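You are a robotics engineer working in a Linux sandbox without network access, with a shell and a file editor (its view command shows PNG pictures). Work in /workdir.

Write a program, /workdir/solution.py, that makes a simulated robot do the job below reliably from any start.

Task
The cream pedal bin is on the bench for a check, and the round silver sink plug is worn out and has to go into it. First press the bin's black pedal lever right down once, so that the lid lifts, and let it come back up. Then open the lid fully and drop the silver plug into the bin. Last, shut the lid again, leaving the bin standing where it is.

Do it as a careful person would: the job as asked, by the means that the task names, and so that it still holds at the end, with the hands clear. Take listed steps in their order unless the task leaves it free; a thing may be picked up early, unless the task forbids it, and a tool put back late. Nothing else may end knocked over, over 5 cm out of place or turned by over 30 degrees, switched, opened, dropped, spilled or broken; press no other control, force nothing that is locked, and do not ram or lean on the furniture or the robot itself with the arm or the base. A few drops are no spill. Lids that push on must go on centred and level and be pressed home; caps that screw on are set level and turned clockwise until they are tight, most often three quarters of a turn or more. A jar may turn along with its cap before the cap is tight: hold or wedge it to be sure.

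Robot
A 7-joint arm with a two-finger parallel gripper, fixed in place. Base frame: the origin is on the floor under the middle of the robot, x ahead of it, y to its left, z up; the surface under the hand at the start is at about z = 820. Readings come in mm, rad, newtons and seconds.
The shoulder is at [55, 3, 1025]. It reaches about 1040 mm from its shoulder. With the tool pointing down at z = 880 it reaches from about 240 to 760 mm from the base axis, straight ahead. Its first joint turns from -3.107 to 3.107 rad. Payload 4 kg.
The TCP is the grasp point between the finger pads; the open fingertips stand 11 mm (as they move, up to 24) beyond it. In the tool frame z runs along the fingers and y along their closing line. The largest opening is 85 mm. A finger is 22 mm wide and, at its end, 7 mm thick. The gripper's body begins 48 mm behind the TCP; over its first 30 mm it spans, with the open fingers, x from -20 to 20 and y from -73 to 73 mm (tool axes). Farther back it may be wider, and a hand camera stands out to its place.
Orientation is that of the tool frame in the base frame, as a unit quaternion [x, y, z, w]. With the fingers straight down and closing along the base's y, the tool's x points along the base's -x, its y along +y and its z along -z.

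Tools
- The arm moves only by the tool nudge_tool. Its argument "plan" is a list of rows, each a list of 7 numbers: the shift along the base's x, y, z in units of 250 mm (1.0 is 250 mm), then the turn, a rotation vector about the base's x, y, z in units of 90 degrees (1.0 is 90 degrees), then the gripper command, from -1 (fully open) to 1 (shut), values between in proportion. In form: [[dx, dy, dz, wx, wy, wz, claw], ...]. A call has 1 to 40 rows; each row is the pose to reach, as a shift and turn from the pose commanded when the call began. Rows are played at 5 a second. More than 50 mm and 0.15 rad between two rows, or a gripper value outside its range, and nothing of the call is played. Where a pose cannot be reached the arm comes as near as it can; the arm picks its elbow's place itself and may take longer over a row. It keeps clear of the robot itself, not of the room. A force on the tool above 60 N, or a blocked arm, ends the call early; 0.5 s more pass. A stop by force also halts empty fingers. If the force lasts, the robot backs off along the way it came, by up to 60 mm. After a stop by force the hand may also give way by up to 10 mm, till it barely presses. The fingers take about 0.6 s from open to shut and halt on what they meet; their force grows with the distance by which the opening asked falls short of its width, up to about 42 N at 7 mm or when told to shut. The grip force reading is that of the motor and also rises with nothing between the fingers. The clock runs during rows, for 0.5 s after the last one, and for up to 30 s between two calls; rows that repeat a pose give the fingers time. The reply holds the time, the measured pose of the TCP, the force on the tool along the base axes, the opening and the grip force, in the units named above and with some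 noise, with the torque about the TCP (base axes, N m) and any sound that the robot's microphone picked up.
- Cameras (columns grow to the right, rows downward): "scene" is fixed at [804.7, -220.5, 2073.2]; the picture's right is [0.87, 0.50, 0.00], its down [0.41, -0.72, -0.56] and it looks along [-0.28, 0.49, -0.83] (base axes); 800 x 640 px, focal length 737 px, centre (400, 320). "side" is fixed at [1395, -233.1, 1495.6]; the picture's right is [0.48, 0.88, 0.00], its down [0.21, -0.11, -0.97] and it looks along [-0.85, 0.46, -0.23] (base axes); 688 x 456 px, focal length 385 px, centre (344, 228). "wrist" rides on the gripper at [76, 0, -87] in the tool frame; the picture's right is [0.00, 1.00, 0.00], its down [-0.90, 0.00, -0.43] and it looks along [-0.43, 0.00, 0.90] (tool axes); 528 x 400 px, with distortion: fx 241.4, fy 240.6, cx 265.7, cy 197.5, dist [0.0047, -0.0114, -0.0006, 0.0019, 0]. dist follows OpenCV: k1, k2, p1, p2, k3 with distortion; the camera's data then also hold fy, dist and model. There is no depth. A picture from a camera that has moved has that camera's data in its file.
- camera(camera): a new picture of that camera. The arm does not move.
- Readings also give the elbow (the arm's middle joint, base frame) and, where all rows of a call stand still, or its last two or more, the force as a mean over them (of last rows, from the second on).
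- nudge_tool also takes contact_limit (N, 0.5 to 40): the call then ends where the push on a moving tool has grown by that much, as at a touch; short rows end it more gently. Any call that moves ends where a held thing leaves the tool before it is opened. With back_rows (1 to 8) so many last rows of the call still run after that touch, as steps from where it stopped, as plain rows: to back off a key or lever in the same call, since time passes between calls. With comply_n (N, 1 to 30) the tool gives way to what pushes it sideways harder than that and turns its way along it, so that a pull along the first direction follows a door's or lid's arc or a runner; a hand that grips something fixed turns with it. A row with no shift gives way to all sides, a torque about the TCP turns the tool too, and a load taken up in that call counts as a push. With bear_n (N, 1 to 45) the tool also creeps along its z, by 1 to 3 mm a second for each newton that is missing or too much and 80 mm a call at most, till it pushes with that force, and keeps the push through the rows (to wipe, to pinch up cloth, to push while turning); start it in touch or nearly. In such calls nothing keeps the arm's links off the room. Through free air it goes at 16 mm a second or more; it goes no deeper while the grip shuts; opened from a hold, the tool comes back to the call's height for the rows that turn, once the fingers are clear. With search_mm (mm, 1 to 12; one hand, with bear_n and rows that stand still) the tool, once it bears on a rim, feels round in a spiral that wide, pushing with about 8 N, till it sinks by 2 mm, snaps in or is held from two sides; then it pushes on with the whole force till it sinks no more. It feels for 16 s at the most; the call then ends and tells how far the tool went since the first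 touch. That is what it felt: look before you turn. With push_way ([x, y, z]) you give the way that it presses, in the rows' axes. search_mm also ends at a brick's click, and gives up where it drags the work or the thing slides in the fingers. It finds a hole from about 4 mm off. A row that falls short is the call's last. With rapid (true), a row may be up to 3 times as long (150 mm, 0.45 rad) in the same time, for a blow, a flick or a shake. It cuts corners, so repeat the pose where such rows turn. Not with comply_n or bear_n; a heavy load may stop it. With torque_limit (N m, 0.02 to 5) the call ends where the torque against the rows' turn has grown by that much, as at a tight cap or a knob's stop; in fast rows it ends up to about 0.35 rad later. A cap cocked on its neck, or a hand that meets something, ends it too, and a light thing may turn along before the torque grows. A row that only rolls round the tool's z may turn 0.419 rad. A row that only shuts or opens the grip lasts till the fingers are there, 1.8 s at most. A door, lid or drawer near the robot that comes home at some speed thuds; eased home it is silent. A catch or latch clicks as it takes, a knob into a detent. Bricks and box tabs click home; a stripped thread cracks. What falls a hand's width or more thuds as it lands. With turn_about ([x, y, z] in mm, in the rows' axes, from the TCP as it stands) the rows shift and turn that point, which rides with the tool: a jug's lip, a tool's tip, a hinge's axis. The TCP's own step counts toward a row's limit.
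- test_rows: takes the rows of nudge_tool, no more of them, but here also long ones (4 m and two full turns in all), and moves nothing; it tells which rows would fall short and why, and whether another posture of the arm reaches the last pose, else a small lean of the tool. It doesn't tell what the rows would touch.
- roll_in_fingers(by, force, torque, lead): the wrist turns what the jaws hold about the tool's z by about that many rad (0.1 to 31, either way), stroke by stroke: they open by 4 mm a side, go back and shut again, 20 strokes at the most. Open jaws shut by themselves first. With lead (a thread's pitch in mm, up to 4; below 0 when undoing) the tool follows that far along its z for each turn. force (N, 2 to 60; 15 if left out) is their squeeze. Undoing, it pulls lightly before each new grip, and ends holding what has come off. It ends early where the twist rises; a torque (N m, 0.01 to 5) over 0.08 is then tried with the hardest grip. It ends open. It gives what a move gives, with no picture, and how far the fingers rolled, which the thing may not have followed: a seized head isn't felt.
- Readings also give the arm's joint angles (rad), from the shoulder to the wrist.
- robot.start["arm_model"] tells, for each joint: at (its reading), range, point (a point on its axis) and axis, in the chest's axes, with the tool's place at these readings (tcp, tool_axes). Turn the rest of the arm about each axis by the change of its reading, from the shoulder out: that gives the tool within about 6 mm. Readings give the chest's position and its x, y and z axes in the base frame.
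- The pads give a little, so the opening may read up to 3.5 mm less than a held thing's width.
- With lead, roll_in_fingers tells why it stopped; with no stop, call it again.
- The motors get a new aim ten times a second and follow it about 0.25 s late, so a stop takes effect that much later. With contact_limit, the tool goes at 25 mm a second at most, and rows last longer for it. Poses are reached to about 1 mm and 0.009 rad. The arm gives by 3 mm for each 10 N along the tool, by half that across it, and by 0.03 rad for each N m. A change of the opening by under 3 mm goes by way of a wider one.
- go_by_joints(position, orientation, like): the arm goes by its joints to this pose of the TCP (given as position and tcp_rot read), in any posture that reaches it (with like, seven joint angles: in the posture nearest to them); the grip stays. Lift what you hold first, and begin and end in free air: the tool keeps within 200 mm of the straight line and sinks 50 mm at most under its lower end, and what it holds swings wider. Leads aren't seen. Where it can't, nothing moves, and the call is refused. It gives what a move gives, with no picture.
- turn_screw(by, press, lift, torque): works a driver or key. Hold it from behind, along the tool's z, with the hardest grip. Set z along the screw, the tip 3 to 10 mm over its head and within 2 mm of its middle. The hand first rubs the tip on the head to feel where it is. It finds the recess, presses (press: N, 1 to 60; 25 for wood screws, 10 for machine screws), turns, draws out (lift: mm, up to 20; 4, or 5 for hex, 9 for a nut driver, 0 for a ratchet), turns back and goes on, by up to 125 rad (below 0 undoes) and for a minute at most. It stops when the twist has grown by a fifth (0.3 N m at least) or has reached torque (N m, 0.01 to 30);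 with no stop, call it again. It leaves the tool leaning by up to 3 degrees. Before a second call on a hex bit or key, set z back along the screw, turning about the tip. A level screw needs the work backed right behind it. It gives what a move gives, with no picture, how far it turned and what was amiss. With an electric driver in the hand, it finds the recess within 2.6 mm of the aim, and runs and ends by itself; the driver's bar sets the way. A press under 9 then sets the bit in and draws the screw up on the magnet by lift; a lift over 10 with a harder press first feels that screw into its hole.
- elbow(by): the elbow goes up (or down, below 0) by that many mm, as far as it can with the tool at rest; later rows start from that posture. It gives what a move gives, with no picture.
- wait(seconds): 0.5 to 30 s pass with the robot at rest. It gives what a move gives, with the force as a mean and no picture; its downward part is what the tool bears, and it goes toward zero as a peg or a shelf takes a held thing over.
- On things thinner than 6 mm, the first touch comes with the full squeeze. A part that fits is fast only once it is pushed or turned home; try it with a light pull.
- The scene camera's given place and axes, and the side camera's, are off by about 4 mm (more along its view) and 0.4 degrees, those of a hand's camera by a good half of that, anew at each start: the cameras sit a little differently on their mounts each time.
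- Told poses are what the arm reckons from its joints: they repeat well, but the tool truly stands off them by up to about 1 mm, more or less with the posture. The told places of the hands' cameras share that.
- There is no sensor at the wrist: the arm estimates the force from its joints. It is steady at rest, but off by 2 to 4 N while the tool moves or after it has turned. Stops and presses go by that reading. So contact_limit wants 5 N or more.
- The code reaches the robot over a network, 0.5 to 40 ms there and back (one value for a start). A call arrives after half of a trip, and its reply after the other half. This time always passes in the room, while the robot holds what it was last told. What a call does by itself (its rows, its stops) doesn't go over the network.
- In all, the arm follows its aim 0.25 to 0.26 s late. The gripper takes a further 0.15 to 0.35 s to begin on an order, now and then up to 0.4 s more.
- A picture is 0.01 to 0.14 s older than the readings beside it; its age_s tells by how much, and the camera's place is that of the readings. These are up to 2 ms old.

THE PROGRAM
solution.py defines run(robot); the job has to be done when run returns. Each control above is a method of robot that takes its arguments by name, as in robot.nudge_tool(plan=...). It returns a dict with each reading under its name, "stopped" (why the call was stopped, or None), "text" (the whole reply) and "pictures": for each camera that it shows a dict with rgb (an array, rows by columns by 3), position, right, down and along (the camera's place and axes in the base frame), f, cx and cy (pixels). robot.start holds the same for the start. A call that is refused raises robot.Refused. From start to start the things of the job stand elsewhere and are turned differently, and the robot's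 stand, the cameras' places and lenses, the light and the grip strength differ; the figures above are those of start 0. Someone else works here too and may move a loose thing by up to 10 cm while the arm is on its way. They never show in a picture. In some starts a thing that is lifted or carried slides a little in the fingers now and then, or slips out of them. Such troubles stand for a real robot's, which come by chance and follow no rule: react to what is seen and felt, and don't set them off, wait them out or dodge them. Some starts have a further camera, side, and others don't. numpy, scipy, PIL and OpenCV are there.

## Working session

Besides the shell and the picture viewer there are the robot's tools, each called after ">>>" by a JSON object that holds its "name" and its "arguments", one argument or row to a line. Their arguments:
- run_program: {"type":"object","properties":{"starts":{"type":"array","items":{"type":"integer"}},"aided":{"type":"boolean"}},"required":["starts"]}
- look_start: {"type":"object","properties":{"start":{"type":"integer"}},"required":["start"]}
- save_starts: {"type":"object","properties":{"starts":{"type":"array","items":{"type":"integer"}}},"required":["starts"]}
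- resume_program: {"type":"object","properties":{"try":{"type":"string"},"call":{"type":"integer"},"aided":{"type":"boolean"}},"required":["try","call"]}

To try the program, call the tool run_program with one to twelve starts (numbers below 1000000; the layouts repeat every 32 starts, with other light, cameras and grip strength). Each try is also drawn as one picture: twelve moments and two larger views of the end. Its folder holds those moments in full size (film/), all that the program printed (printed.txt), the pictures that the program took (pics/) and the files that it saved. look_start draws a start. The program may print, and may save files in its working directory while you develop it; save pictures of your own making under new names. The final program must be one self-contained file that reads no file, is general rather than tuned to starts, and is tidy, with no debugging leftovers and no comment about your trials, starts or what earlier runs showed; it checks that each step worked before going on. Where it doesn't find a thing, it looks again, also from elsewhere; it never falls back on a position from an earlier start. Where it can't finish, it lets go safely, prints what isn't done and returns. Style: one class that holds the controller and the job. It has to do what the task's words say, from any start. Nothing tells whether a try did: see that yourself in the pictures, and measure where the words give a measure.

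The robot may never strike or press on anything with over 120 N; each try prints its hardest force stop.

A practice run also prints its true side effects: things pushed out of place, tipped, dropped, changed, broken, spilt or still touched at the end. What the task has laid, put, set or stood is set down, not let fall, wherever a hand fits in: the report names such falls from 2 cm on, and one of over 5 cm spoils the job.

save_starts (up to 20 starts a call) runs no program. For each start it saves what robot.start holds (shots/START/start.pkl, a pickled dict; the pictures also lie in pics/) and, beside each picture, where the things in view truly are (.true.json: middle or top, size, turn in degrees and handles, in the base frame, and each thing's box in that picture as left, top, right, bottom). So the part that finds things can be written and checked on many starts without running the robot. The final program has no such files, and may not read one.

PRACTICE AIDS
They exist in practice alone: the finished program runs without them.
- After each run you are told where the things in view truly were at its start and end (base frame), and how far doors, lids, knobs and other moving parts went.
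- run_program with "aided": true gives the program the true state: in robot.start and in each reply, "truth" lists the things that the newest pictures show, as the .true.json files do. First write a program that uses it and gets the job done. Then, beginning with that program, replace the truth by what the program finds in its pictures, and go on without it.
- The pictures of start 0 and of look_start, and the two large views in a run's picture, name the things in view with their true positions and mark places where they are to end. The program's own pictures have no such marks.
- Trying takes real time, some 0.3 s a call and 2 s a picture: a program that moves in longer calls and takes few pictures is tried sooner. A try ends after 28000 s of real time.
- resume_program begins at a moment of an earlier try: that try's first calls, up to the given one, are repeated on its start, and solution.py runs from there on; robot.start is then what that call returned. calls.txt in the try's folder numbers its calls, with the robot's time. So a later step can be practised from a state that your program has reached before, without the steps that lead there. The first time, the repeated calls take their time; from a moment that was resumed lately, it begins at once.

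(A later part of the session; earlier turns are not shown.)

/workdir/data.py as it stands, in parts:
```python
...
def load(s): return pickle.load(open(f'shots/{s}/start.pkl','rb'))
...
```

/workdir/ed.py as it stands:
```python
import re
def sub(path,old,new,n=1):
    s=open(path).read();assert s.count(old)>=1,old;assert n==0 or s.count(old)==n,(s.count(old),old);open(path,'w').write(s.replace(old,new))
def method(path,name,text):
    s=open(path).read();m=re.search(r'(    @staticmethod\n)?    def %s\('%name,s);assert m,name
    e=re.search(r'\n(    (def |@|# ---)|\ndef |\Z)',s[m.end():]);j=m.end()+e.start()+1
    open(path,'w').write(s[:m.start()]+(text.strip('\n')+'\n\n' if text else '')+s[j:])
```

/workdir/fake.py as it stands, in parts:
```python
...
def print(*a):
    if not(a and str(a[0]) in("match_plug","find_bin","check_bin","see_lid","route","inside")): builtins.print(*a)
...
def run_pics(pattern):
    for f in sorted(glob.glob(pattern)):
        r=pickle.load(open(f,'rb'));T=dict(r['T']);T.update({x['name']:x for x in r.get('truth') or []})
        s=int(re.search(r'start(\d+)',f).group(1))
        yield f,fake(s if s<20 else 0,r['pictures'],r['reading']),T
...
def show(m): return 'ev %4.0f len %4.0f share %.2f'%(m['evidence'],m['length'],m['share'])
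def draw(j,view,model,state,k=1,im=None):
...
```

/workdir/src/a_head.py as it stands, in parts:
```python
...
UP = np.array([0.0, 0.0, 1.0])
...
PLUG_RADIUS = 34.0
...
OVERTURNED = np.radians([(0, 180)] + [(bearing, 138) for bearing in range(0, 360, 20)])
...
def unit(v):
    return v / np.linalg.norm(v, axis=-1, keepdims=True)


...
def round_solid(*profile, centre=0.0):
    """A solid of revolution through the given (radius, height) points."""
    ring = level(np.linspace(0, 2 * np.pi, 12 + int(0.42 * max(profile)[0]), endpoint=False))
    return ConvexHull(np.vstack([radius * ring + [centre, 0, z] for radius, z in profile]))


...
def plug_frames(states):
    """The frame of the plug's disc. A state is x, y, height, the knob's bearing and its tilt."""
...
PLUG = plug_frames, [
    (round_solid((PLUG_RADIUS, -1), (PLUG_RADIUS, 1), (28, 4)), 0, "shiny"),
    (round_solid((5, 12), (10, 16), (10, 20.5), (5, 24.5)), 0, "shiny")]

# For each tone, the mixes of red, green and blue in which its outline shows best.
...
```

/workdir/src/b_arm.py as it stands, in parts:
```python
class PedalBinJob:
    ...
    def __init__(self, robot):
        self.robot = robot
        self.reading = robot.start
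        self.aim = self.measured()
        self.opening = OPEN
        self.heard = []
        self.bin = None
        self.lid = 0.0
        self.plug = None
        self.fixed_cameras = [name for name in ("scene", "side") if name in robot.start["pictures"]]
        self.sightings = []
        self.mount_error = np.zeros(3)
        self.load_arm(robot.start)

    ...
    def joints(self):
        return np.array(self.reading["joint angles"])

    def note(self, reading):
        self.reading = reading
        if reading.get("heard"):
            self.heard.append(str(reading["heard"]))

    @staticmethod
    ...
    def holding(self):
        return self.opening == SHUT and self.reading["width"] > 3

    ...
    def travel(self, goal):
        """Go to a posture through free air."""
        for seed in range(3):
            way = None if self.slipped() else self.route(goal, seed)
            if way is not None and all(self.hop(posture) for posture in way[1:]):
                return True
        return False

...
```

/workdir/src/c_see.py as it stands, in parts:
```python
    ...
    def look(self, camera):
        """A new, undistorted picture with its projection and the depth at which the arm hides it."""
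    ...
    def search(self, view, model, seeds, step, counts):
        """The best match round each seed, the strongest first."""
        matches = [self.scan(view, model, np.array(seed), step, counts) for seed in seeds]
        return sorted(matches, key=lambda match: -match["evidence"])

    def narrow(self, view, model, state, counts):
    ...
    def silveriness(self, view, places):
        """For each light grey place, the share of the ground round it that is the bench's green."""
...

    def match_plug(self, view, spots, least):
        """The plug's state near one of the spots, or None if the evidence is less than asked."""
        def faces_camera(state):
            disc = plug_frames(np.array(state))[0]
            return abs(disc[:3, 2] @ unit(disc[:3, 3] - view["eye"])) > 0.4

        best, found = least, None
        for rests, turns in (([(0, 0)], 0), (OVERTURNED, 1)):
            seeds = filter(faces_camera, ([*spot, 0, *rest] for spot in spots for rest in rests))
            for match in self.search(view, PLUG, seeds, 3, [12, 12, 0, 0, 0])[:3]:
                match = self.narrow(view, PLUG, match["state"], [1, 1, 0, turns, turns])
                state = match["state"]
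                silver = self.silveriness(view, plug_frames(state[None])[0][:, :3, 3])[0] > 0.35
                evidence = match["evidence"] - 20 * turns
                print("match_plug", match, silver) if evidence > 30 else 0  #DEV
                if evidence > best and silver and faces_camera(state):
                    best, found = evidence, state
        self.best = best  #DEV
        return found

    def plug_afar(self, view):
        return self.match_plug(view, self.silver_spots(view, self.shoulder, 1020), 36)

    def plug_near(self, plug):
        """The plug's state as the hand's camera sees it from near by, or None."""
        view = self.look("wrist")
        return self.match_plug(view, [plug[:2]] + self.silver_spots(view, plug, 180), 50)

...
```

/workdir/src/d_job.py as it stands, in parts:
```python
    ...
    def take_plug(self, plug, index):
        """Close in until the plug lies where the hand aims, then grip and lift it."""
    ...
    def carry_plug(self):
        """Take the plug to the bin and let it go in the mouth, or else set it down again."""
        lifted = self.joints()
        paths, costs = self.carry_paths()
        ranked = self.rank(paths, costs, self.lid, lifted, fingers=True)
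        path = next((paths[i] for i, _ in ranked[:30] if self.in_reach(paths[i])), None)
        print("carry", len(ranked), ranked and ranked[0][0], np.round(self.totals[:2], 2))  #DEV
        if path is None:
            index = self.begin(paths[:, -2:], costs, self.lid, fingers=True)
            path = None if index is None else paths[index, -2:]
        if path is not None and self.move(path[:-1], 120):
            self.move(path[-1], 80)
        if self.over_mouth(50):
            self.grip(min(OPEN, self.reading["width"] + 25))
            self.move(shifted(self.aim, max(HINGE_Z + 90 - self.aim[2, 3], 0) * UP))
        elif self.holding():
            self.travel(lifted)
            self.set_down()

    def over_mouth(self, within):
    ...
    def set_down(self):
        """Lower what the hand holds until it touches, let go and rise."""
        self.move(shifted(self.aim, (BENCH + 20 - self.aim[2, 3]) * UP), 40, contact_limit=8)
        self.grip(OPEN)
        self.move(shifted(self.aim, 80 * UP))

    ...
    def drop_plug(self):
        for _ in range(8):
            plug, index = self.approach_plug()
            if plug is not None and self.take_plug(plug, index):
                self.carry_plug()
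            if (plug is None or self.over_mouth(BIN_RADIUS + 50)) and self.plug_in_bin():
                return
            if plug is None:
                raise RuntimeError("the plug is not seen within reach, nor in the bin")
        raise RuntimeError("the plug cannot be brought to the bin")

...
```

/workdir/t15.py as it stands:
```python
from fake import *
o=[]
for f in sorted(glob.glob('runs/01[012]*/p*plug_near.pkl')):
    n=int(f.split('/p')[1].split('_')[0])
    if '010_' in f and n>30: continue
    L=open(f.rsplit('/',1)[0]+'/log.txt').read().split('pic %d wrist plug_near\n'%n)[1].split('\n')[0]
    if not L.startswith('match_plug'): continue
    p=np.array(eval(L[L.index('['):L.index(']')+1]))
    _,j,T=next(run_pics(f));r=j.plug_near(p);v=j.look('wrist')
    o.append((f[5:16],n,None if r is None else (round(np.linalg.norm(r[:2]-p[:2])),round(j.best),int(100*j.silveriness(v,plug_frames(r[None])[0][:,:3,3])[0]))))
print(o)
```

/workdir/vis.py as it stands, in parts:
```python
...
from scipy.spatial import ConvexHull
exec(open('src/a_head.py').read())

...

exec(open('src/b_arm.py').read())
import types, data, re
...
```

>>> {"name": "run_program", "arguments": {
  "starts": [66,80,82,72],
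  "aided": true
}}

```text
start 66: the program ran to its end; ended at 134 s after 72 calls; force stops 0; side effects: none; picture: runs/016_start66/film.png
truly, at the start (base frame, mm): pedal middle [504.0, 146.0, 859.0], turned to -0.0 degrees (shut 0.0, open 6.0); pedal bin lid middle [645.0, 97.0, 1183.0], turned to -0.0 degrees (shut 0.0, open 94.0); plug middle [526.0, 352.0, 833.0], turned 86.0 degrees; pedal bin middle [646.0, 97.0, 992.0], turned -109.0 degrees; weed killer sachet middle [555.0, -250.0, 823.0], turned 13.0 degrees; weed killer sachet middle [680.0, -245.0, 823.0], turned 7.0 degrees; sponge middle [550.0, -375.0, 836.0]; rubber stamp middle [675.0, -365.0, 859.0], turned -90.0 degrees; spares drawer middle [412.0, -32.0, 701.0], slid to 0.0 (shut 0.0, open 340.0)
truly, at the end (base frame, mm): pedal middle [504.0, 146.0, 859.0], turned to -0.0 degrees (shut 0.0, open 6.0); pedal bin lid middle [786.0, 49.0, 1294.0], turned to 94.0 degrees (shut 0.0, open 94.0); plug middle [649.0, 96.0, 857.0], turned 176.0 degrees; pedal bin middle [646.0, 97.0, 992.0], turned -109.0 degrees
truly, parts that move: pedal turns from 0 (shut) to 6 (open) degrees: -0 at the start, -0 to -0 on the way, -0 at the end; pedal bin lid turns from 0 (shut) to 94 (open) degrees: -0 at the start, -0 to 94 on the way, 94 at the end; spares drawer slides from 0 (shut) to 340 (open) mm: 0 at the start, 0 to 0 on the way, 0 at the end; check scale tare button slides from 0 (shut) to 2 (open) mm: -0 at the start, -0 to -0 on the way, -0 at the end; emergency stop slides from 0 (shut) to 8 (open) mm: 0 at the start, 0 to 0 on the way, 0 at the end; belt direction switch turns from 0 (shut) to 60 (open) degrees: 0 at the start, 0 to 0 on the way, 0 at the end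; belt stop button slides from 0 (shut) to 4 (open) mm: -0 at the start, -0 to -0 on the way, -0 at the end; count reset button slides from 0 (shut) to 4 (open) mm: -0 at the start, -0 to -0 on the way, -0 at the end
Done. cpu 16

start 80: the program ran to its end; ended at 118 s after 60 calls; force stops 0; side effects: none; picture: runs/016_start80/film.png
truly, at the start (base frame, mm): pedal middle [659.0, 225.0, 859.0], turned to -0.0 degrees (shut 0.0, open 6.0); pedal bin lid middle [776.0, 133.0, 1183.0], turned to -0.0 degrees (shut 0.0, open 94.0); plug middle [474.0, 315.0, 833.0], turned 37.0 degrees; pedal bin middle [777.0, 132.0, 992.0], turned -128.0 degrees; weed killer sachet middle [655.0, -221.0, 823.0], turned 13.0 degrees; sponge middle [650.0, -346.0, 836.0]; weed killer sachet middle [780.0, -216.0, 823.0], turned 7.0 degrees
truly, at the end (base frame, mm): pedal middle [659.0, 225.0, 859.0], turned to -0.0 degrees (shut 0.0, open 6.0); pedal bin lid middle [893.0, 40.0, 1294.0], turned to 94.0 degrees (shut 0.0, open 94.0); plug middle [775.0, 131.0, 857.0], turned 68.0 degrees; pedal bin middle [777.0, 132.0, 992.0], turned -128.0 degrees
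truly, parts that move: pedal turns from 0 (shut) to 6 (open) degrees: -0 at the start, -0 to -0 on the way, -0 at the end; pedal bin lid turns from 0 (shut) to 94 (open) degrees: -0 at the start, -0 to 94 on the way, 94 at the end; check scale tare button slides from 0 (shut) to 2 (open) mm: -0 at the start, -0 to -0 on the way, -0 at the end; spares drawer slides from 0 (shut) to 340 (open) mm: 0 at the start, 0 to 0 on the way, 0 at the end; emergency stop slides from 0 (shut) to 8 (open) mm: 0 at the start, 0 to 0 on the way, 0 at the end
Done. cpu 13

start 82: the program ran to its end; ended at 270 s after 155 calls; force stops 0; side effects: none; picture: runs/016_start82/film.png
truly, at the start (base frame, mm): pedal middle [512.0, 207.0, 859.0], turned to -0.0 degrees (shut 0.0, open 6.0); pedal bin lid middle [637.0, 126.0, 1183.0], turned to -0.0 degrees (shut 0.0, open 94.0); plug middle [443.0, 480.0, 833.0], turned -140.0 degrees; pedal bin middle [638.0, 125.0, 992.0], turned -123.0 degrees; weed killer sachet middle [580.0, -240.0, 823.0], turned 13.0 degrees
truly, at the end (base frame, mm): pedal middle [512.0, 207.0, 859.0], turned to -0.0 degrees (shut 0.0, open 6.0); pedal bin lid middle [762.0, 44.0, 1294.0], turned to 94.0 degrees (shut 0.0, open 94.0); plug middle [585.0, 422.0, 837.0], turned -56.0 degrees; pedal bin middle [638.0, 125.0, 992.0], turned -123.0 degrees
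truly, parts that move: pedal turns from 0 (shut) to 6 (open) degrees: -0 at the start, -0 to -0 on the way, -0 at the end; pedal bin lid turns from 0 (shut) to 94 (open) degrees: -0 at the start, -0 to 94 on the way, 94 at the end; check scale tare button slides from 0 (shut) to 2 (open) mm: -0 at the start, -0 to -0 on the way, -0 at the end; spares drawer slides from 0 (shut) to 340 (open) mm: 0 at the start, 0 to 0 on the way, 0 at the end; emergency stop slides from 0 (shut) to 8 (open) mm: 0 at the start, 0 to 0 on the way, 0 at the end; belt direction switch turns from 0 (shut) to 60 (open) degrees: 0 at the start, 0 to 0 on the way, 0 at the end; A-marked end flap turns from 0 (shut) to 150 (open) degrees: 110 at the start, 110 to 110 on the way, 110 at the end
Stopped: the plug is not seen within reach, nor in the bin. cpu 65
Not done: drop the plug into the bin. cpu 65

start 72: the program ran to its end; ended at 301 s after 185 calls; force stops 0; side effects: none; picture: runs/016_start72/film.png
truly, at the start (base frame, mm): pedal middle [651.0, -22.0, 859.0], turned to -0.0 degrees (shut 0.0, open 6.0); pedal bin lid middle [683.0, -168.0, 1183.0], turned to -0.0 degrees (shut 0.0, open 94.0); plug middle [666.0, 222.0, 833.0], turned 176.0 degrees; pedal bin middle [683.0, -169.0, 992.0], turned -168.0 degrees
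truly, at the end (base frame, mm): pedal middle [651.0, -22.0, 859.0], turned to -0.0 degrees (shut 0.0, open 6.0); pedal bin lid middle [714.0, -314.0, 1294.0], turned to 94.0 degrees (shut 0.0, open 94.0); plug middle [665.0, -156.0, 861.0], turned 107.0 degrees; pedal bin middle [683.0, -169.0, 992.0], turned -168.0 degrees
truly, parts that move: pedal turns from 0 (shut) to 6 (open) degrees: -0 at the start, -0 to -0 on the way, -0 at the end; pedal bin lid turns from 0 (shut) to 94 (open) degrees: -0 at the start, -0 to 94 on the way, 94 at the end; check scale tare button slides from 0 (shut) to 2 (open) mm: -0 at the start, -0 to -0 on the way, -0 at the end; spares drawer slides from 0 (shut) to 340 (open) mm: 0 at the start, 0 to 0 on the way, 0 at the end; emergency stop slides from 0 (shut) to 8 (open) mm: 0 at the start, 0 to 0 on the way, 0 at the end; belt direction switch turns from 0 (shut) to 60 (open) degrees: 0 at the start, 0 to 0 on the way, 0 at the end; belt stop button slides from 0 (shut) to 4 (open) mm: -0 at the start, -0 to -0 on the way, -0 at the end; belt speed switch turns from 0 (shut) to 60 (open) degrees: 0 at the start, 0 to 0 on the way, 0 at the end
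Stopped: the plug is not seen within reach, nor in the bin. cpu 70
Not done: drop the plug into the bin. cpu 70
```

```bash
cd /workdir && sed -i "s/if not L.startswith('match_plug')/if not L.startswith('match_plug ev')/" t15.py && python t15.py; for s in 66 80 82 72; do echo == $s; sed -n '/^DROP/,$p' runs/016_start$s/log.txt | sed 's/q \[[^]]*\]//' | grep -v "^   .* w 85[0-9.]* *\(\[.*\)\?$" | grep -v "^route\|views" | cut -c1-130 | head -32; done
```

```text
[('011_start9/', 14, (4, 109, 100)), ('011_start9/', 15, (6, 61, 81)), ('011_start9/', 17, (5, 116, 100)), ('011_start9/', 18, (5, 82, 100)), ('012_start32', 10, (3, 113, 100)), ('012_start32', 11, (3, 82, 87)), ('012_start32', 14, (3, 108, 100)), ('012_start32', 15, (3, 115, 100)), ('012_start38', 10, (1, 81, 87)), ('012_start38', 11, (1, 68, 100)), ('012_start38', 13, (1, 89, 100)), ('012_start38', 14, (3, 73, 100)), ('012_start40', 10, (2, 100, 100)), ('012_start40', 11, (2, 64, 100)), ('012_start42', 10, (4, 101, 100)), ('012_start42', 11, (6, 74, 100)), ('012_start43', 10, (2, 111, 100)), ('012_start43', 11, (2, 119, 100)), ('012_start43', 15, (2, 116, 100)), ('012_start43', 16, (2, 118, 100)), ('012_start44', 10, (3, 118, 81)), ('012_start44', 11, (4, 124, 81))]
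== 66
DROP 3
   86.1 [483.4, 386.3, 930.1] F [2.89, 2.1, 0.08] w 84.7   click, thud [94.0, [652.0, 284.0, 833.0], [646.0, 97.0, 992.0]] 
   88.6 [483.4, 386.3, 930.1] F [2.51, 1.87, -0.04] w 84.7    [94.0, [652.0, 284.0, 833.0], [646.0, 97.0, 992.0]] 
   90.1 [482.8, 386.6, 1010.3] F [2.03, -0.96, 0.03] w 84.7    [94.0, [652.0, 284.0, 833.0], [646.0, 97.0, 992.0]] 
match_plug ev 89 len 264 share 0.53 [658.1, 277.9, 0.0, 0.0, 0.0] True
match_plug ev 76 len 262 share 0.49 [695.1, 674.9, 0.0, 0.0, 0.0] False
match_plug ev 76 len 262 share 0.49 [695.1, 674.9, 0.0, 0.0, 0.0] False
match_plug ev 93 len 199 share 0.66 [645.6, 281.4, 0.0, -6.7, 182.5] True
match_plug ev 83 len 209 share 0.59 [687.1, 671.9, 0.0, 41.7, 137.5] False
match_plug ev 81 len 212 share 0.58 [687.1, 672.4, 0.0, 24.2, 137.5] False
   95.2 [615.0, 489.6, 1075.6] F [3.2, 2.0, 0.4] w 84.7    [94.0, [652.0, 284.0, 833.0], [646.0, 97.0, 992.0]] 
   98.7 [630.6, 605.1, 1043.9] F [2.9, 1.6, 1.1] w 84.7    [94.0, [652.0, 284.0, 833.0], [646.0, 97.0, 992.0]] 
   102.2 [654.3, 419.0, 1117.8] F [2.9, 0.9, 0.2] w 84.7    [94.0, [652.0, 284.0, 833.0], [646.0, 97.0, 992.0]] 
   104.4 [645.4, 305.6, 985.6] F [0.4, -1.3, 2.1] w 84.7    [94.0, [652.0, 284.0, 833.0], [646.0, 97.0, 992.0]] 
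choice 25 [1.68 1.7 ]
   105.5 [645.4, 305.7, 985.3] F [0.06, -1.52, 2.43] w 84.7    [94.0, [652.0, 284.0, 833.0], [646.0, 97.0, 992.0]] 
pic 11 wrist plug_near
match_plug ev 109 len 267 share 0.61 [650.1, 283.4, 0.0, 0.0, 0.0] True
match_plug ev 109 len 267 share 0.61 [650.1, 283.4, 0.0, 0.0, 0.0] True
match_plug ev 109 len 267 share 0.61 [650.1, 283.4, 0.0, 0.0, 0.0] True
match_plug ev 53 len 203 share 0.46 [649.1, 292.9, 0.0, -5.9, 181.5] True
match_plug ev 53 len 203 share 0.46 [649.1, 292.9, 0.0, -5.9, 181.5] True
match_plug ev 52 len 209 share 0.45 [645.1, 289.9, 0.0, 306.7, 137.0] True
   108.0 [644.7, 294.0, 897.2] F [1.64, 0.55, 0.96] w 84.7    [94.0, [652.0, 284.0, 833.0], [646.0, 97.0, 992.0]] 
   109.0 [644.7, 294.0, 897.4] F [0.72, 0.87, 0.94] w 84.7    [94.0, [652.0, 284.0, 833.0], [646.0, 97.0, 992.0]] 
pic 12 wrist plug_near
match_plug ev 121 len 257 share 0.67 [650.1, 282.9, 0.0, 0.0, 0.0] True
match_plug ev 121 len 257 share 0.67 [650.1, 282.9, 0.0, 0.0, 0.0] True
   111.6 [644.7, 294.0, 897.4] F [0.56, 1.03, 0.81] w 50.0    [94.0, [652.0, 284.0, 833.0], [646.0, 97.0, 992.0]] 
   114.3 [648.6, 285.6, 858.2] F [-0.49, -1.36, -0.87] w 50.0    [94.0, [652.0, 284.0, 833.0], [646.0, 97.0, 992.0]] 
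   116.4 [648.7, 285.7, 858.5] F [-0.1, -0.93, 0.29] w 19.9    [94.0, [650.0, 283.0, 833.0], [646.0, 97.0, 992.0]] 
   118.5 [648.5, 285.6, 928.5] F [-0.8, 0.52, 0.59] w 19.9    [94.0, [650.0, 283.0, 903.0], [646.0, 97.0, 992.0]] 
== 80
DROP 4
match_plug ev 86 len 267 share 0.52 [461.1, 397.5, 0.0, 0.0, 0.0] True
match_plug ev 87 len 209 share 0.61 [471.1, 401.0, 0.0, 203.4, 134.5] True
match_plug ev 80 len 210 share 0.58 [470.1, 401.0, 0.0, 217.5, 138.5] True
match_plug ev 86 len 207 share 0.61 [470.6, 401.0, 0.0, 10.1, 185.6] True
choice 0 [0.35 0.36]
pic 8 wrist plug_near
match_plug ev 112 len 273 share 0.61 [464.6, 386.0, 0.0, 0.0, 0.0] True
match_plug ev 112 len 273 share 0.61 [464.6, 386.0, 0.0, 0.0, 0.0] True
match_plug ev 72 len 203 share 0.55 [471.1, 394.5, 0.0, 261.7, 138.0] True
match_plug ev 72 len 203 share 0.55 [471.1, 394.5, 0.0, 261.7, 138.0] True
match_plug ev 83 len 199 share 0.61 [473.1, 394.0, 0.0, 244.2, 129.9] True
pic 9 wrist plug_near
match_plug ev 115 len 268 share 0.63 [464.1, 385.5, 0.0, 0.0, 0.0] True
match_plug ev 115 len 268 share 0.63 [464.1, 385.5, 0.0, 0.0, 0.0] True
   95.7 [464.7, 385.9, 896.9] F [-0.62, -1.1, -1.1] w 50.4    [94.0, [465.0, 386.0, 833.0], [777.0, 132.0, 992.0]] 
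   98.4 [464.5, 385.5, 857.0] F [0.77, 0.28, 0.63] w 50.4    [94.0, [465.0, 386.0, 833.0], [777.0, 132.0, 992.0]] 
   100.3 [464.6, 385.5, 857.2] F [0.99, 0.36, 0.42] w 20.8    [94.0, [465.0, 386.0, 834.0], [777.0, 132.0, 992.0]] 
   102.5 [464.1, 385.9, 927.2] F [0.34, 0.56, -0.2] w 20.8    [94.0, [464.0, 386.0, 903.0], [777.0, 132.0, 992.0]] 
carry 90 440 [2.08 2.39]
   109.7 [762.3, 129.0, 1258.1] F [1.73, -0.14, -0.67] w 20.8    [94.0, [777.0, 132.0, 1240.0], [777.0, 132.0, 992.0]] 
   111.7 [762.7, 129.2, 1178.4] F [1.01, -0.3, -0.91] w 20.8    [94.0, [778.0, 132.0, 1160.0], [777.0, 132.0, 992.0]] 
   113.6 [762.7, 129.2, 1178.4] F [1.16, -0.25, 0.15] w 46.4   thud [94.0, [775.0, 131.0, 857.0], [777.0, 132.0, 992.0]] 
   115.1 [761.9, 129.5, 1259.2] F [0.7, -0.39, 0.28] w 46.4    [94.0, [775.0, 131.0, 857.0], [777.0, 132.0, 992.0]] 
pic 10 wrist plug_shows_in_bin
inside 2348 [array([0.07, 0.19, 0.77, 1.85]), np.int64(4336)]
Done.
== 82
DROP 3
match_plug ev 74 len 208 share 0.55 [596.4, 422.2, 0.0, 220.8, 138.0] True
match_plug ev 75 len 207 share 0.56 [596.9, 425.7, 0.0, 278.3, 127.9] True
match_plug ev 67 len 213 share 0.51 [596.4, 422.7, 0.0, 240.8, 136.0] True
choice 120 [1.13 1.15]
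pic 10 wrist plug_near
match_plug ev 38 len 276 share 0.33 [590.9, 427.2, 0.0, 0.0, 0.0] True
match_plug ev 38 len 276 share 0.33 [590.9, 427.2, 0.0, 0.0, 0.0] True
match_plug ev 63 len 195 share 0.52 [593.4, 428.2, 0.0, 240.0, 137.5] True
match_plug ev 63 len 195 share 0.52 [593.4, 428.2, 0.0, 240.0, 137.5] True
match_plug ev 55 len 187 share 0.49 [593.4, 427.7, 0.0, 201.7, 134.0] True
match_plug ev 30 len 270 share 0.31 [590.4, 426.2, 0.0, 0.0, 0.0] True
match_plug ev 50 len 189 share 0.46 [593.4, 427.7, 0.0, 220.0, 141.5] True
match_plug ev 53 len 194 share 0.47 [581.4, 423.7, 0.0, 0.0, 195.2] True
match_plug ev 51 len 195 share 0.46 [589.4, 430.7, 0.0, 251.6, 156.2] True
match_plug ev 51 len 195 share 0.46 [589.4, 430.7, 0.0, 251.6, 156.2] True
match_plug ev 54 len 195 share 0.48 [588.9, 429.7, 0.0, 254.1, 154.2] True
match_plug ev 51 len 201 share 0.45 [587.4, 429.7, 0.0, 269.0, 157.7] True
match_plug ev 59 len 193 share 0.50 [605.4, 419.2, 0.0, 220.8, 144.1] True
match_plug ev 58 len 196 share 0.49 [588.9, 429.7, 0.0, 254.9, 156.7] True
match_plug ev 51 len 197 share 0.46 [592.4, 425.2, 0.0, 259.8, 153.2] True
match_plug ev 52 len 192 share 0.47 [604.4, 421.7, 0.0, 214.9, 142.6] True
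match_plug ev 53 len 195 share 0.47 [589.4, 429.7, 0.0, 252.4, 154.7] True
match_plug ev 53 len 193 share 0.47 [605.4, 419.2, 0.0, 220.0, 142.6] True
match_plug ev 51 len 195 share 0.46 [588.9, 430.2, 0.0, 253.3, 154.7] True
match_plug ev 53 len 192 share 0.47 [604.9, 419.2, 0.0, 220.8, 143.1] True
match_plug ev 55 len 196 share 0.48 [589.4, 428.7, 0.0, 254.9, 156.2] True
match_plug ev 50 len 195 share 0.46 [604.4, 420.7, 0.0, 216.6, 144.1] True
match_plug ev 51 len 192 share 0.46 [604.9, 419.2, 0.0, 220.0, 143.6] True
match_plug ev 58 len 196 share 0.49 [588.9, 429.7, 0.0, 254.1, 155.7] True
match_plug ev 51 len 192 share 0.47 [605.4, 418.7, 0.0, 220.0, 143.6] True
pic 39 wrist plug_shows_in_bin
== 72
DROP 2
   80.6 [666.0, 223.3, 1010.0] F [1.87, -3.17, -1.97] w 84.7    [94.0, [775.0, 370.0, 833.0], [683.0, -169.0, 992.0]] 
match_plug ev 35 len 231 share 0.35 [791.5, 393.0, 0.0, 0.0, 0.0] True
match_plug ev 35 len 231 share 0.35 [791.5, 393.0, 0.0, 0.0, 0.0] True
match_plug ev 61 len 181 share 0.53 [776.0, 370.5, 0.0, -15.2, 181.5] True
match_plug ev 63 len 181 share 0.54 [775.5, 371.0, 0.0, -14.3, 179.5] True
match_plug ev 63 len 181 share 0.54 [775.5, 371.0, 0.0, -14.3, 179.5] True
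choice 180 [1.23 1.24]
pic 9 wrist plug_near
match_plug ev 55 len 276 share 0.40 [774.5, 367.0, 0.0, 0.0, 0.0] True
match_plug ev 55 len 276 share 0.40 [774.5, 367.0, 0.0, 0.0, 0.0] True
match_plug ev 50 len 276 share 0.38 [779.5, 375.5, 0.0, 0.0, 0.0] True
match_plug ev 86 len 213 share 0.60 [775.0, 371.0, 0.0, 0.8, 181.0] True
match_plug ev 86 len 213 share 0.60 [775.0, 371.0, 0.0, 0.8, 181.0] True
match_plug ev 86 len 213 share 0.60 [775.0, 371.0, 0.0, 0.8, 181.0] True
pic 10 wrist plug_near
match_plug ev 43 len 276 share 0.36 [777.5, 372.0, 0.0, 0.0, 0.0] True
match_plug ev 43 len 276 share 0.36 [777.5, 372.0, 0.0, 0.0, 0.0] True
match_plug ev 43 len 276 share 0.36 [777.5, 372.0, 0.0, 0.0, 0.0] True
match_plug ev 61 len 198 share 0.51 [782.0, 373.5, 0.0, 201.7, 141.0] True
match_plug ev 61 len 198 share 0.51 [782.0, 373.5, 0.0, 201.7, 141.0] True
match_plug ev 101 len 210 share 0.68 [778.5, 371.5, 0.0, 1.7, 201.2] True
pic 11 wrist plug_near
match_plug ev 49 len 275 share 0.38 [776.5, 372.0, 0.0, 0.0, 0.0] True
match_plug ev 49 len 275 share 0.38 [776.5, 372.0, 0.0, 0.0, 0.0] True
match_plug ev 49 len 275 share 0.38 [776.5, 372.0, 0.0, 0.0, 0.0] True
match_plug ev 109 len 211 share 0.71 [775.5, 371.5, 0.0, 1.7, 176.5] True
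match_plug ev 109 len 211 share 0.71 [775.5, 371.5, 0.0, 1.7, 176.5] True
match_plug ev 109 len 211 share 0.71 [775.5, 371.5, 0.0, 1.7, 176.5] True
pic 12 wrist plug_near
match_plug ev 43 len 276 share 0.35 [778.0, 371.0, 0.0, 0.0, 0.0] True
match_plug ev 43 len 276 share 0.35 [778.0, 371.0, 0.0, 0.0, 0.0] True
```

```bash
cd /workdir && sed -n '/^pic 12 wrist/,$p' runs/016_start72/log.txt | sed 's/q \[[^]]*\]//' | grep -v "^   .* w 8[45][0-9.]* *\(\[.*\)\?$" | grep -v "^route\|views" | cut -c1-150 | uniq | head -30; ls runs/016_start72/*near* runs/016_start72/*in_bin* runs/016_start82/*near*; cat > t16.py <<'E'
from fake import *
ims=[]
for pat in sys.argv[1:]:
  for f,j,T in run_pics(pat):
    v=j.look('wrist');ims.append(np.uint8(np.clip(v['rgb'][...,::-1]*110,0,255)))
while len(ims)%3: ims.append(0*ims[0])
cv2.imwrite('v/a.png',np.vstack([np.hstack(ims[i:i+3]) for i in range(0,len(ims),3)]))
E
python t16.py 'runs/016_start82/p10*' 'runs/016_start72/p09*' 'runs/016_start72/p10*' 'runs/016_start72/p11*' 'runs/016_start72/*in_bin*'
```

```text
pic 12 wrist plug_near
match_plug ev 43 len 276 share 0.35 [778.0, 371.0, 0.0, 0.0, 0.0] True
match_plug ev 106 len 211 share 0.70 [775.5, 371.5, 0.0, 3.4, 175.5] True
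   108.7 [776.5, 370.6, 857.0] F [-2.53, -1.7, 7.36] w 67.0    [94.0, [777.0, 372.0, 834.0], [683.0, -169.0, 992.0]] 
   110.8 [774.4, 371.1, 917.7] F [-0.66, 0.11, 0.6] w 67.0    [94.0, [775.0, 372.0, 894.0], [683.0, -169.0, 992.0]] 
carry 115 296 [1.86 2.09]
   118.1 [669.7, -162.7, 1260.2] F [-0.81, 0.05, -0.25] w 67.0    [94.0, [674.0, -163.0, 1237.0], [683.0, -169.0, 992.0]] 
   120.0 [669.8, -162.9, 1180.8] F [-0.71, 0.27, -1.09] w 67.0    [94.0, [674.0, -163.0, 1158.0], [683.0, -169.0, 992.0]] 
   122.0 [669.8, -162.9, 1180.8] F [0.02, 0.2, -0.21] w 85.1   thud [94.0, [665.0, -156.0, 861.0], [683.0, -169.0, 992.0]] 
pic 13 wrist plug_shows_in_bin
inside 2348 [array([0.15, 0.44, 0.49, 1.23]), np.int64(1184)]
pic 14 wrist plug_shows_in_bin
inside 2348 [array([0.16, 0.45, 0.49, 1.27]), np.int64(1248)]
match_plug ev 43 len 198 share 0.41 [75.0, -517.0, 0.0, 0.0, 0.0] False
match_plug ev 52 len 193 share 0.47 [111.0, -482.5, 0.0, -18.5, 185.1] False
match_plug ev 77 len 191 share 0.60 [114.5, -506.0, 0.0, 286.1, 154.7] False
match_plug ev 74 len 130 share 0.76 [921.0, 600.5, 0.0, 0.0, 0.0] False
match_plug ev 66 len 109 share 0.80 [900.0, 592.0, 0.0, 0.0, 181.0] False
match_plug ev 59 len 111 share 0.73 [904.0, 593.0, 0.0, 14.9, 168.3] False
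match_plug ev 52 len 205 share 0.45 [-12.5, -273.0, 0.0, 100.0, 134.5] False
match_plug ev 53 len 202 share 0.46 [-14.0, -275.0, 0.0, 90.1, 129.9] False
match_plug ev 30 len 253 share 0.32 [-16.0, 310.0, 0.0, 0.0, 0.0] False
match_plug ev 55 len 174 share 0.52 [-18.0, 319.0, 0.0, -15.2, 178.0] False
match_plug ev 56 len 178 share 0.51 [-18.0, 318.0, 0.0, 271.6, 141.0] False
match_plug ev 53 len 171 share 0.51 [-18.0, 318.0, 0.0, 249.9, 165.8] False
match_plug ev 74 len 140 share 0.72 [918.5, 577.0, 0.0, -4.2, 181.0] False
match_plug ev 64 len 130 share 0.69 [872.0, 621.5, 0.0, -5.1, 178.5] False
match_plug ev 53 len 116 share 0.65 [874.5, 626.5, 0.0, 54.1, 167.8] False
match_plug ev 51 len 192 share 0.46 [-388.0, -676.0, 0.0, 252.4, 165.3] False
match_plug ev 68 len 257 share 0.46 [864.5, 615.0, 0.0, 0.0, 0.0] False
runs/016_start72/p05_wrist_plug_near.pkl
runs/016_start72/p06_wrist_plug_near.pkl
runs/016_start72/p09_wrist_plug_near.pkl
runs/016_start72/p10_wrist_plug_near.pkl
runs/016_start72/p11_wrist_plug_near.pkl
runs/016_start72/p12_wrist_plug_near.pkl
runs/016_start72/p13_wrist_plug_shows_in_bin.pkl
runs/016_start72/p14_wrist_plug_shows_in_bin.pkl
runs/016_start72/p46_wrist_plug_shows_in_bin.pkl
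runs/016_start72/p47_wrist_plug_shows_in_bin.pkl
runs/016_start82/p05_wrist_plug_near.pkl
runs/016_start82/p06_wrist_plug_near.pkl
runs/016_start82/p10_wrist_plug_near.pkl
```

View /workdir/v/a.png

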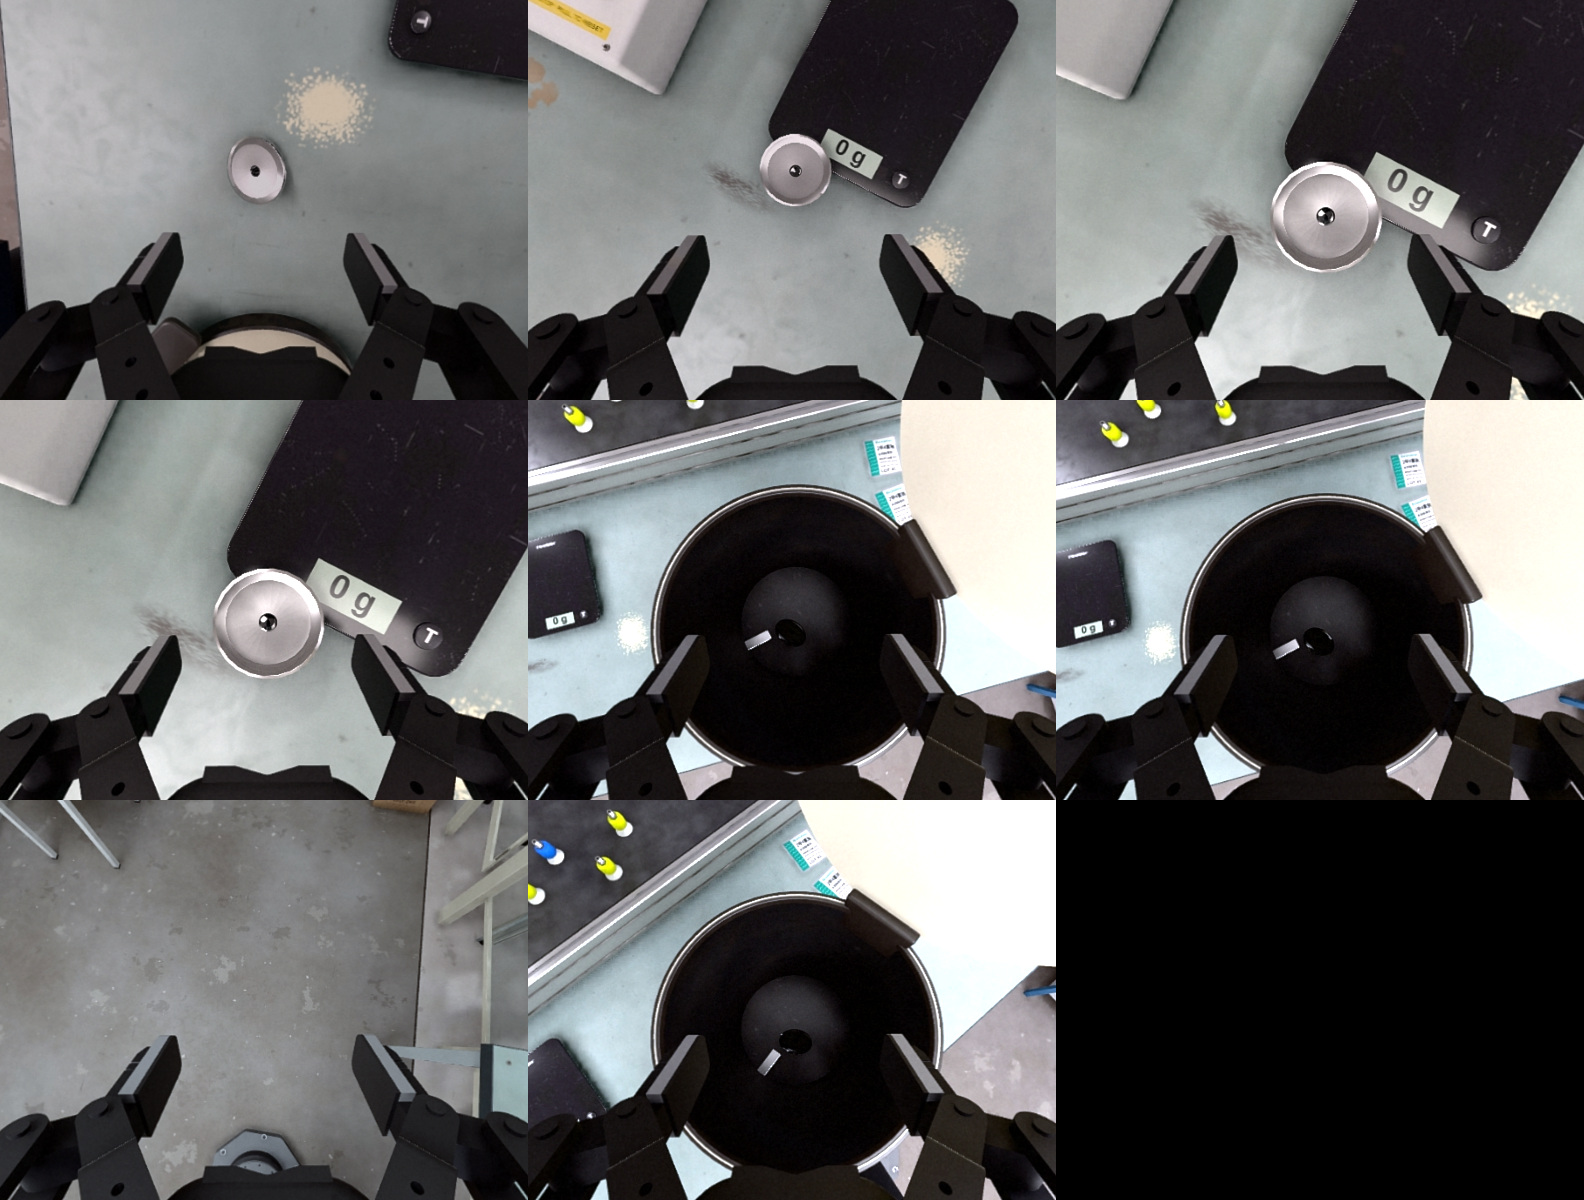

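```bash
cd /workdir && python - <<'E'
from ed import *
C='src/c_see.py';D='src/d_job.py';B='src/b_arm.py'
method(C,'match_plug','''
    def match_plug(self, view, spots, least):
        """The plug's state near one of the spots, or None.

        least is the evidence that is asked of an upright and of an overturned plug.
        """
        def faces_camera(state):
            disc = plug_frames(np.array(state))[0]
            return abs(disc[:3, 2] @ unit(disc[:3, 3] - view["eye"])) > 0.4

        best, found = 0, None
        for turns, rests in enumerate(([(0, 0)], OVERTURNED)):
            seeds = filter(faces_camera, ([*spot, 0, *rest] for spot in spots for rest in rests))
            for match in self.search(view, PLUG, seeds, 3, [12, 12, 0, 0, 0])[:8]:
                match = self.narrow(view, PLUG, match["state"], [1, 1, 0, turns, turns])
                state, evidence = match["state"], match["evidence"]
                silver = self.silveriness(view, plug_frames(state[None])[0][:, :3, 3])[0] > 0.35
                plausible = evidence > least[turns] and silver and faces_camera(state)
                if plausible and evidence - 20 * turns > best:
                    best, found = evidence - 20 * turns, state
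                    print("match_plug", match, silver)  #DEV
        self.best = best  #DEV
        return found
''')
sub(C,'1020), 36)','1020), (36, 56))')
sub(C,'180), 50)','180), (45, 50))')
sub(B,'''        self.heard = []
''','''        self.heard = ""
''')
sub(B,'''        if reading.get("heard"):
            self.heard.append(str(reading["heard"]))
''','''        self.heard += str(reading.get("heard") or "")
''')
sub(D,'''        """Take the plug to the bin and let it go in the mouth, or else set it down again."""
        lifted = self.joints()
''','''        """Let the plug go in the bin's mouth, or else set it down. True if heard to land inside."""
        lifted, self.heard = self.joints(), ""
''')
sub(D,'''        elif self.holding():
            self.travel(lifted)
            self.set_down()
''','''            return "thud" in self.heard
        if self.holding():
            self.travel(lifted)
            self.set_down()
        return False
''')
sub(D,'''            if plug is not None and self.take_plug(plug, index):
                self.carry_plug()
''','''            if plug is not None and self.take_plug(plug, index) and self.carry_plug():
                return
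''')
E
cat > t17.py <<'E'
from fake import *
f,j,T=next(run_pics('runs/016_start82/p10*'))
r=j.plug_near(np.array([596.9,425.7,0,4.8,2.2]));print(r,np.degrees(r[3:]),j.best,T['plug'])
v=j.look('wrist');k=6
im=draw(j,v,PLUG,r,k)[120*k:220*k,205*k:305*k]
r2=j.narrow(v,PLUG,r,[2,2,2,2,2]);print(show(r2),r2['state'],np.degrees(r2['state'][3:]))
cv2.imwrite('v/a.png',np.hstack([im,draw(j,v,PLUG,r2['state'],k)[120*k:220*k,205*k:305*k]]))
E
python t17.py
```

```text
[593.9 426.2   0.    3.4   2.4] [194.1 136. ] 46.560444314531466 {'name': 'plug', 'centre': [585.0, 422.0, 837.0], 'size': [68.0, 68.0, 27.0], 'yaw': -56.0, 'tilt': 140, 'foot_top_z': [805.0, 869.0], 'handles': [[581.0, 419.0, 830.0]]}
ev   65 len  189 share 0.54 [593.9 425.7   0.5   3.3   2.4] [189.9 136.5]
```

View /workdir/v/a.png

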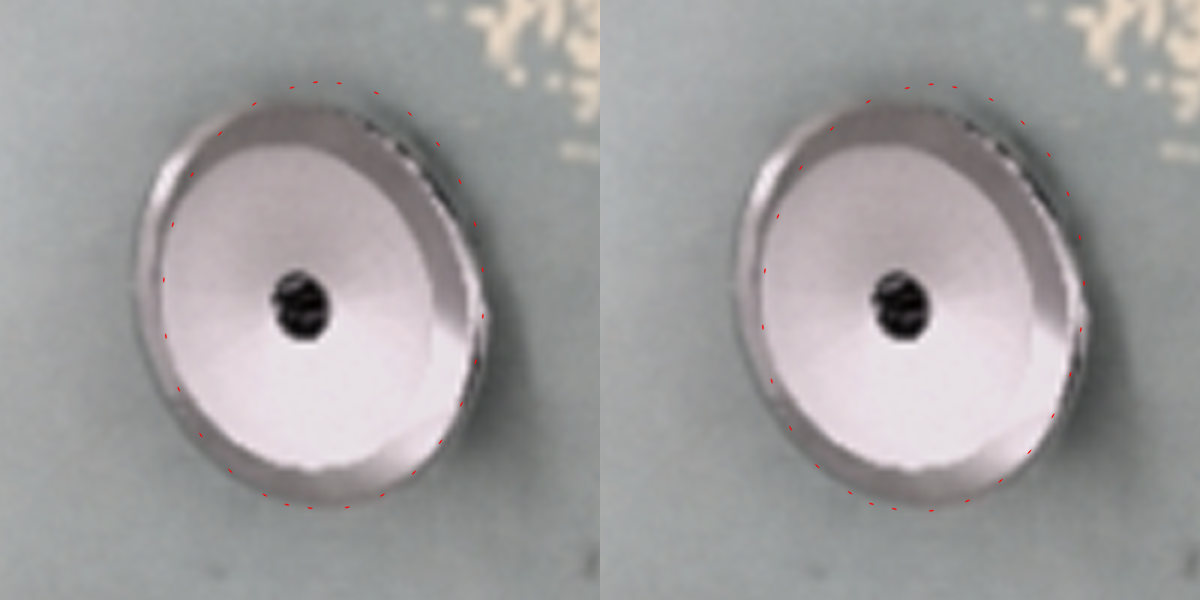

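```bash
cd /workdir && cp src/a_head.py /tmp/a_head_old.py && python - <<'E'
from ed import *
sub('src/a_head.py','''    (round_solid((PLUG_RADIUS, -1), (PLUG_RADIUS, 1), (28, 4)), 0, "shiny"),
    (round_solid((5, 12), (10, 16), (10, 20.5), (5, 24.5)), 0, "shiny")]
''','''    (round_solid((PLUG_RADIUS, -0.5), (PLUG_RADIUS, 1)), 0, "shiny"),           # rim
    (round_solid((27, -3), (27, -2.5)), 0, "shiny"),                            # lower face
    (round_solid((28, 3.5), (28, 4)), 0, "shiny"),                              # upper face
    (round_solid((5, 12), (10, 16), (10, 20.5), (5, 24.5)), 0, "shiny")]        # knob
''')
E
python t17.py; cat > t15.py <<'E'
from fake import *
o=[]
for f in sorted(glob.glob('runs/01[126]*/p*plug_near.pkl')):
    n=int(f.split('/p')[1].split('_')[0])
    L=open(f.rsplit('/',1)[0]+'/log.txt').read().split('pic %d wrist plug_near\n'%n)[1].split('\n')[0]
    if not L.startswith('match_plug ev'): continue
    p=np.array(eval(L[L.index('['):L.index(']')+1]))
    _,j,T=next(run_pics(f));j.mount_error=pickle.load(open(f,'rb')).get('mount',0*UP);v=j.look('wrist');e=[]
    for turns,rests in enumerate(([(0,0)],OVERTURNED)):
        e.append(max((j.narrow(v,PLUG,m['state'],[1,1,0,turns,turns]) for m in j.search(v,PLUG,[[*p[:2],0,*r] for r in rests],3,[12,12,0,0,0])[:4]),key=lambda m:m['evidence']))
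    print(f[5:16],n,'up %3.0f'%e[0]['evidence'],e[0]['state'][:2]-(T['plug']['centre'][:2] if T else p[:2]),'over %3.0f'%e[1]['evidence'],np.degrees(e[1]['state'][3:]).round())
E
python t15.py
```

```text
[587.9 423.2   0.    0.3   2.5] [ 15.8 145.1] 104.08056629045053 {'name': 'plug', 'centre': [585.0, 422.0, 837.0], 'size': [68.0, 68.0, 27.0], 'yaw': -56.0, 'tilt': 140, 'foot_top_z': [805.0, 869.0], 'handles': [[581.0, 419.0, 830.0]]}
ev  132 len  347 share 0.59 [587.9 423.2  -3.    0.3   2.6] [ 15.8 146.6]
011_start9/ 14 up 161 [0. 0.] over 110 [ 12. 171.]
011_start9/ 15 up  46 [3.  3.5] over  60 [237. 117.]
011_start9/ 17 up 161 [0. 0.] over 112 [  5. 170.]
011_start9/ 18 up 145 [0. 0.] over  91 [  0. 169.]
012_start32 10 up 154 [0. 0.] over 103 [ -2. 162.]
012_start32 11 up 109 [0. 0.] over  69 [321. 128.]
012_start32 14 up 154 [ 0.5 -0.5] over 110 [ 70. 155.]
012_start32 15 up 164 [0.  0.5] over  76 [  3. 158.]
012_start38 10 up 115 [0.5 0. ] over  84 [217. 145.]
012_start38 11 up 129 [0. 0.] over  82 [296. 131.]
012_start38 13 up 122 [-0.5  0.5] over  86 [219. 143.]
012_start38 14 up 134 [0.  0.5] over  82 [215. 132.]
012_start40 10 up 137 [0. 0.] over  92 [  3. 182.]
012_start40 11 up 158 [-3. -2.] over  92 [208. 133.]
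012_start42 10 up 140 [0. 0.] over  94 [ 13. 167.]
012_start42 11 up 110 [0. 0.] over  60 [ 24. 166.]
012_start43 10 up 121 [0. 0.] over  77 [ 23. 145.]
012_start43 11 up 151 [0. 0.] over  70 [ 83. 150.]
012_start43 15 up 121 [0. 0.] over 102 [  8. 178.]
012_start43 16 up 150 [0. 0.] over  75 [ -1. 191.]
012_start44 10 up 159 [0. 0.] over  98 [142. 149.]
012_start44 11 up 163 [0. 0.] over  86 [  4. 164.]
016_start66 5 up 142 [-1.9  2.4] over 102 [240. 147.]
016_start66 6 up 167 [-2.4  3.4] over  79 [  0. 176.]
016_start66 8 up 137 [-1.9  2.9] over  86 [239. 136.]
016_start66 9 up 135 [-1.9  2.4] over  59 [  6. 176.]
016_start66 11 up 139 [-2.4 -0.6] over  93 [275. 135.]
016_start66 12 up 142 [-1.9 -1.1] over 103 [ 94. 139.]
016_start72 5 up 148 [0.5 1. ] over  92 [-16. 189.]
016_start72 6 up 150 [-0.5  0.5] over  75 [218. 133.]
016_start72 9 up  57 [2. 1.] over 162 [  3. 163.]
016_start72 10 up  57 [1. 1.] over 149 [  0. 200.]
016_start72 11 up  58 [1.5 1.5] over 159 [  1. 177.]
016_start72 12 up  49 [1.5 1.5] over 146 [  2. 201.]
016_start80 5 up 155 [-0.4  0.5] over 108 [  4. 171.]
016_start80 6 up 141 [-0.9  0.5] over  59 [  3. 175.]
016_start80 8 up 122 [-0.4  0. ] over  81 [243. 150.]
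016_start80 9 up 123 [-0.9  0. ] over  67 [240. 141.]
016_start82 5 up 127 [-0.6 -0.3] over 104 [ 13. 167.]
016_start82 6 up  86 [-1.6  0.2] over  63 [  9. 164.]
016_start82 10 up  81 [ 5.9 -0.3] over 113 [ 12. 145.]
```

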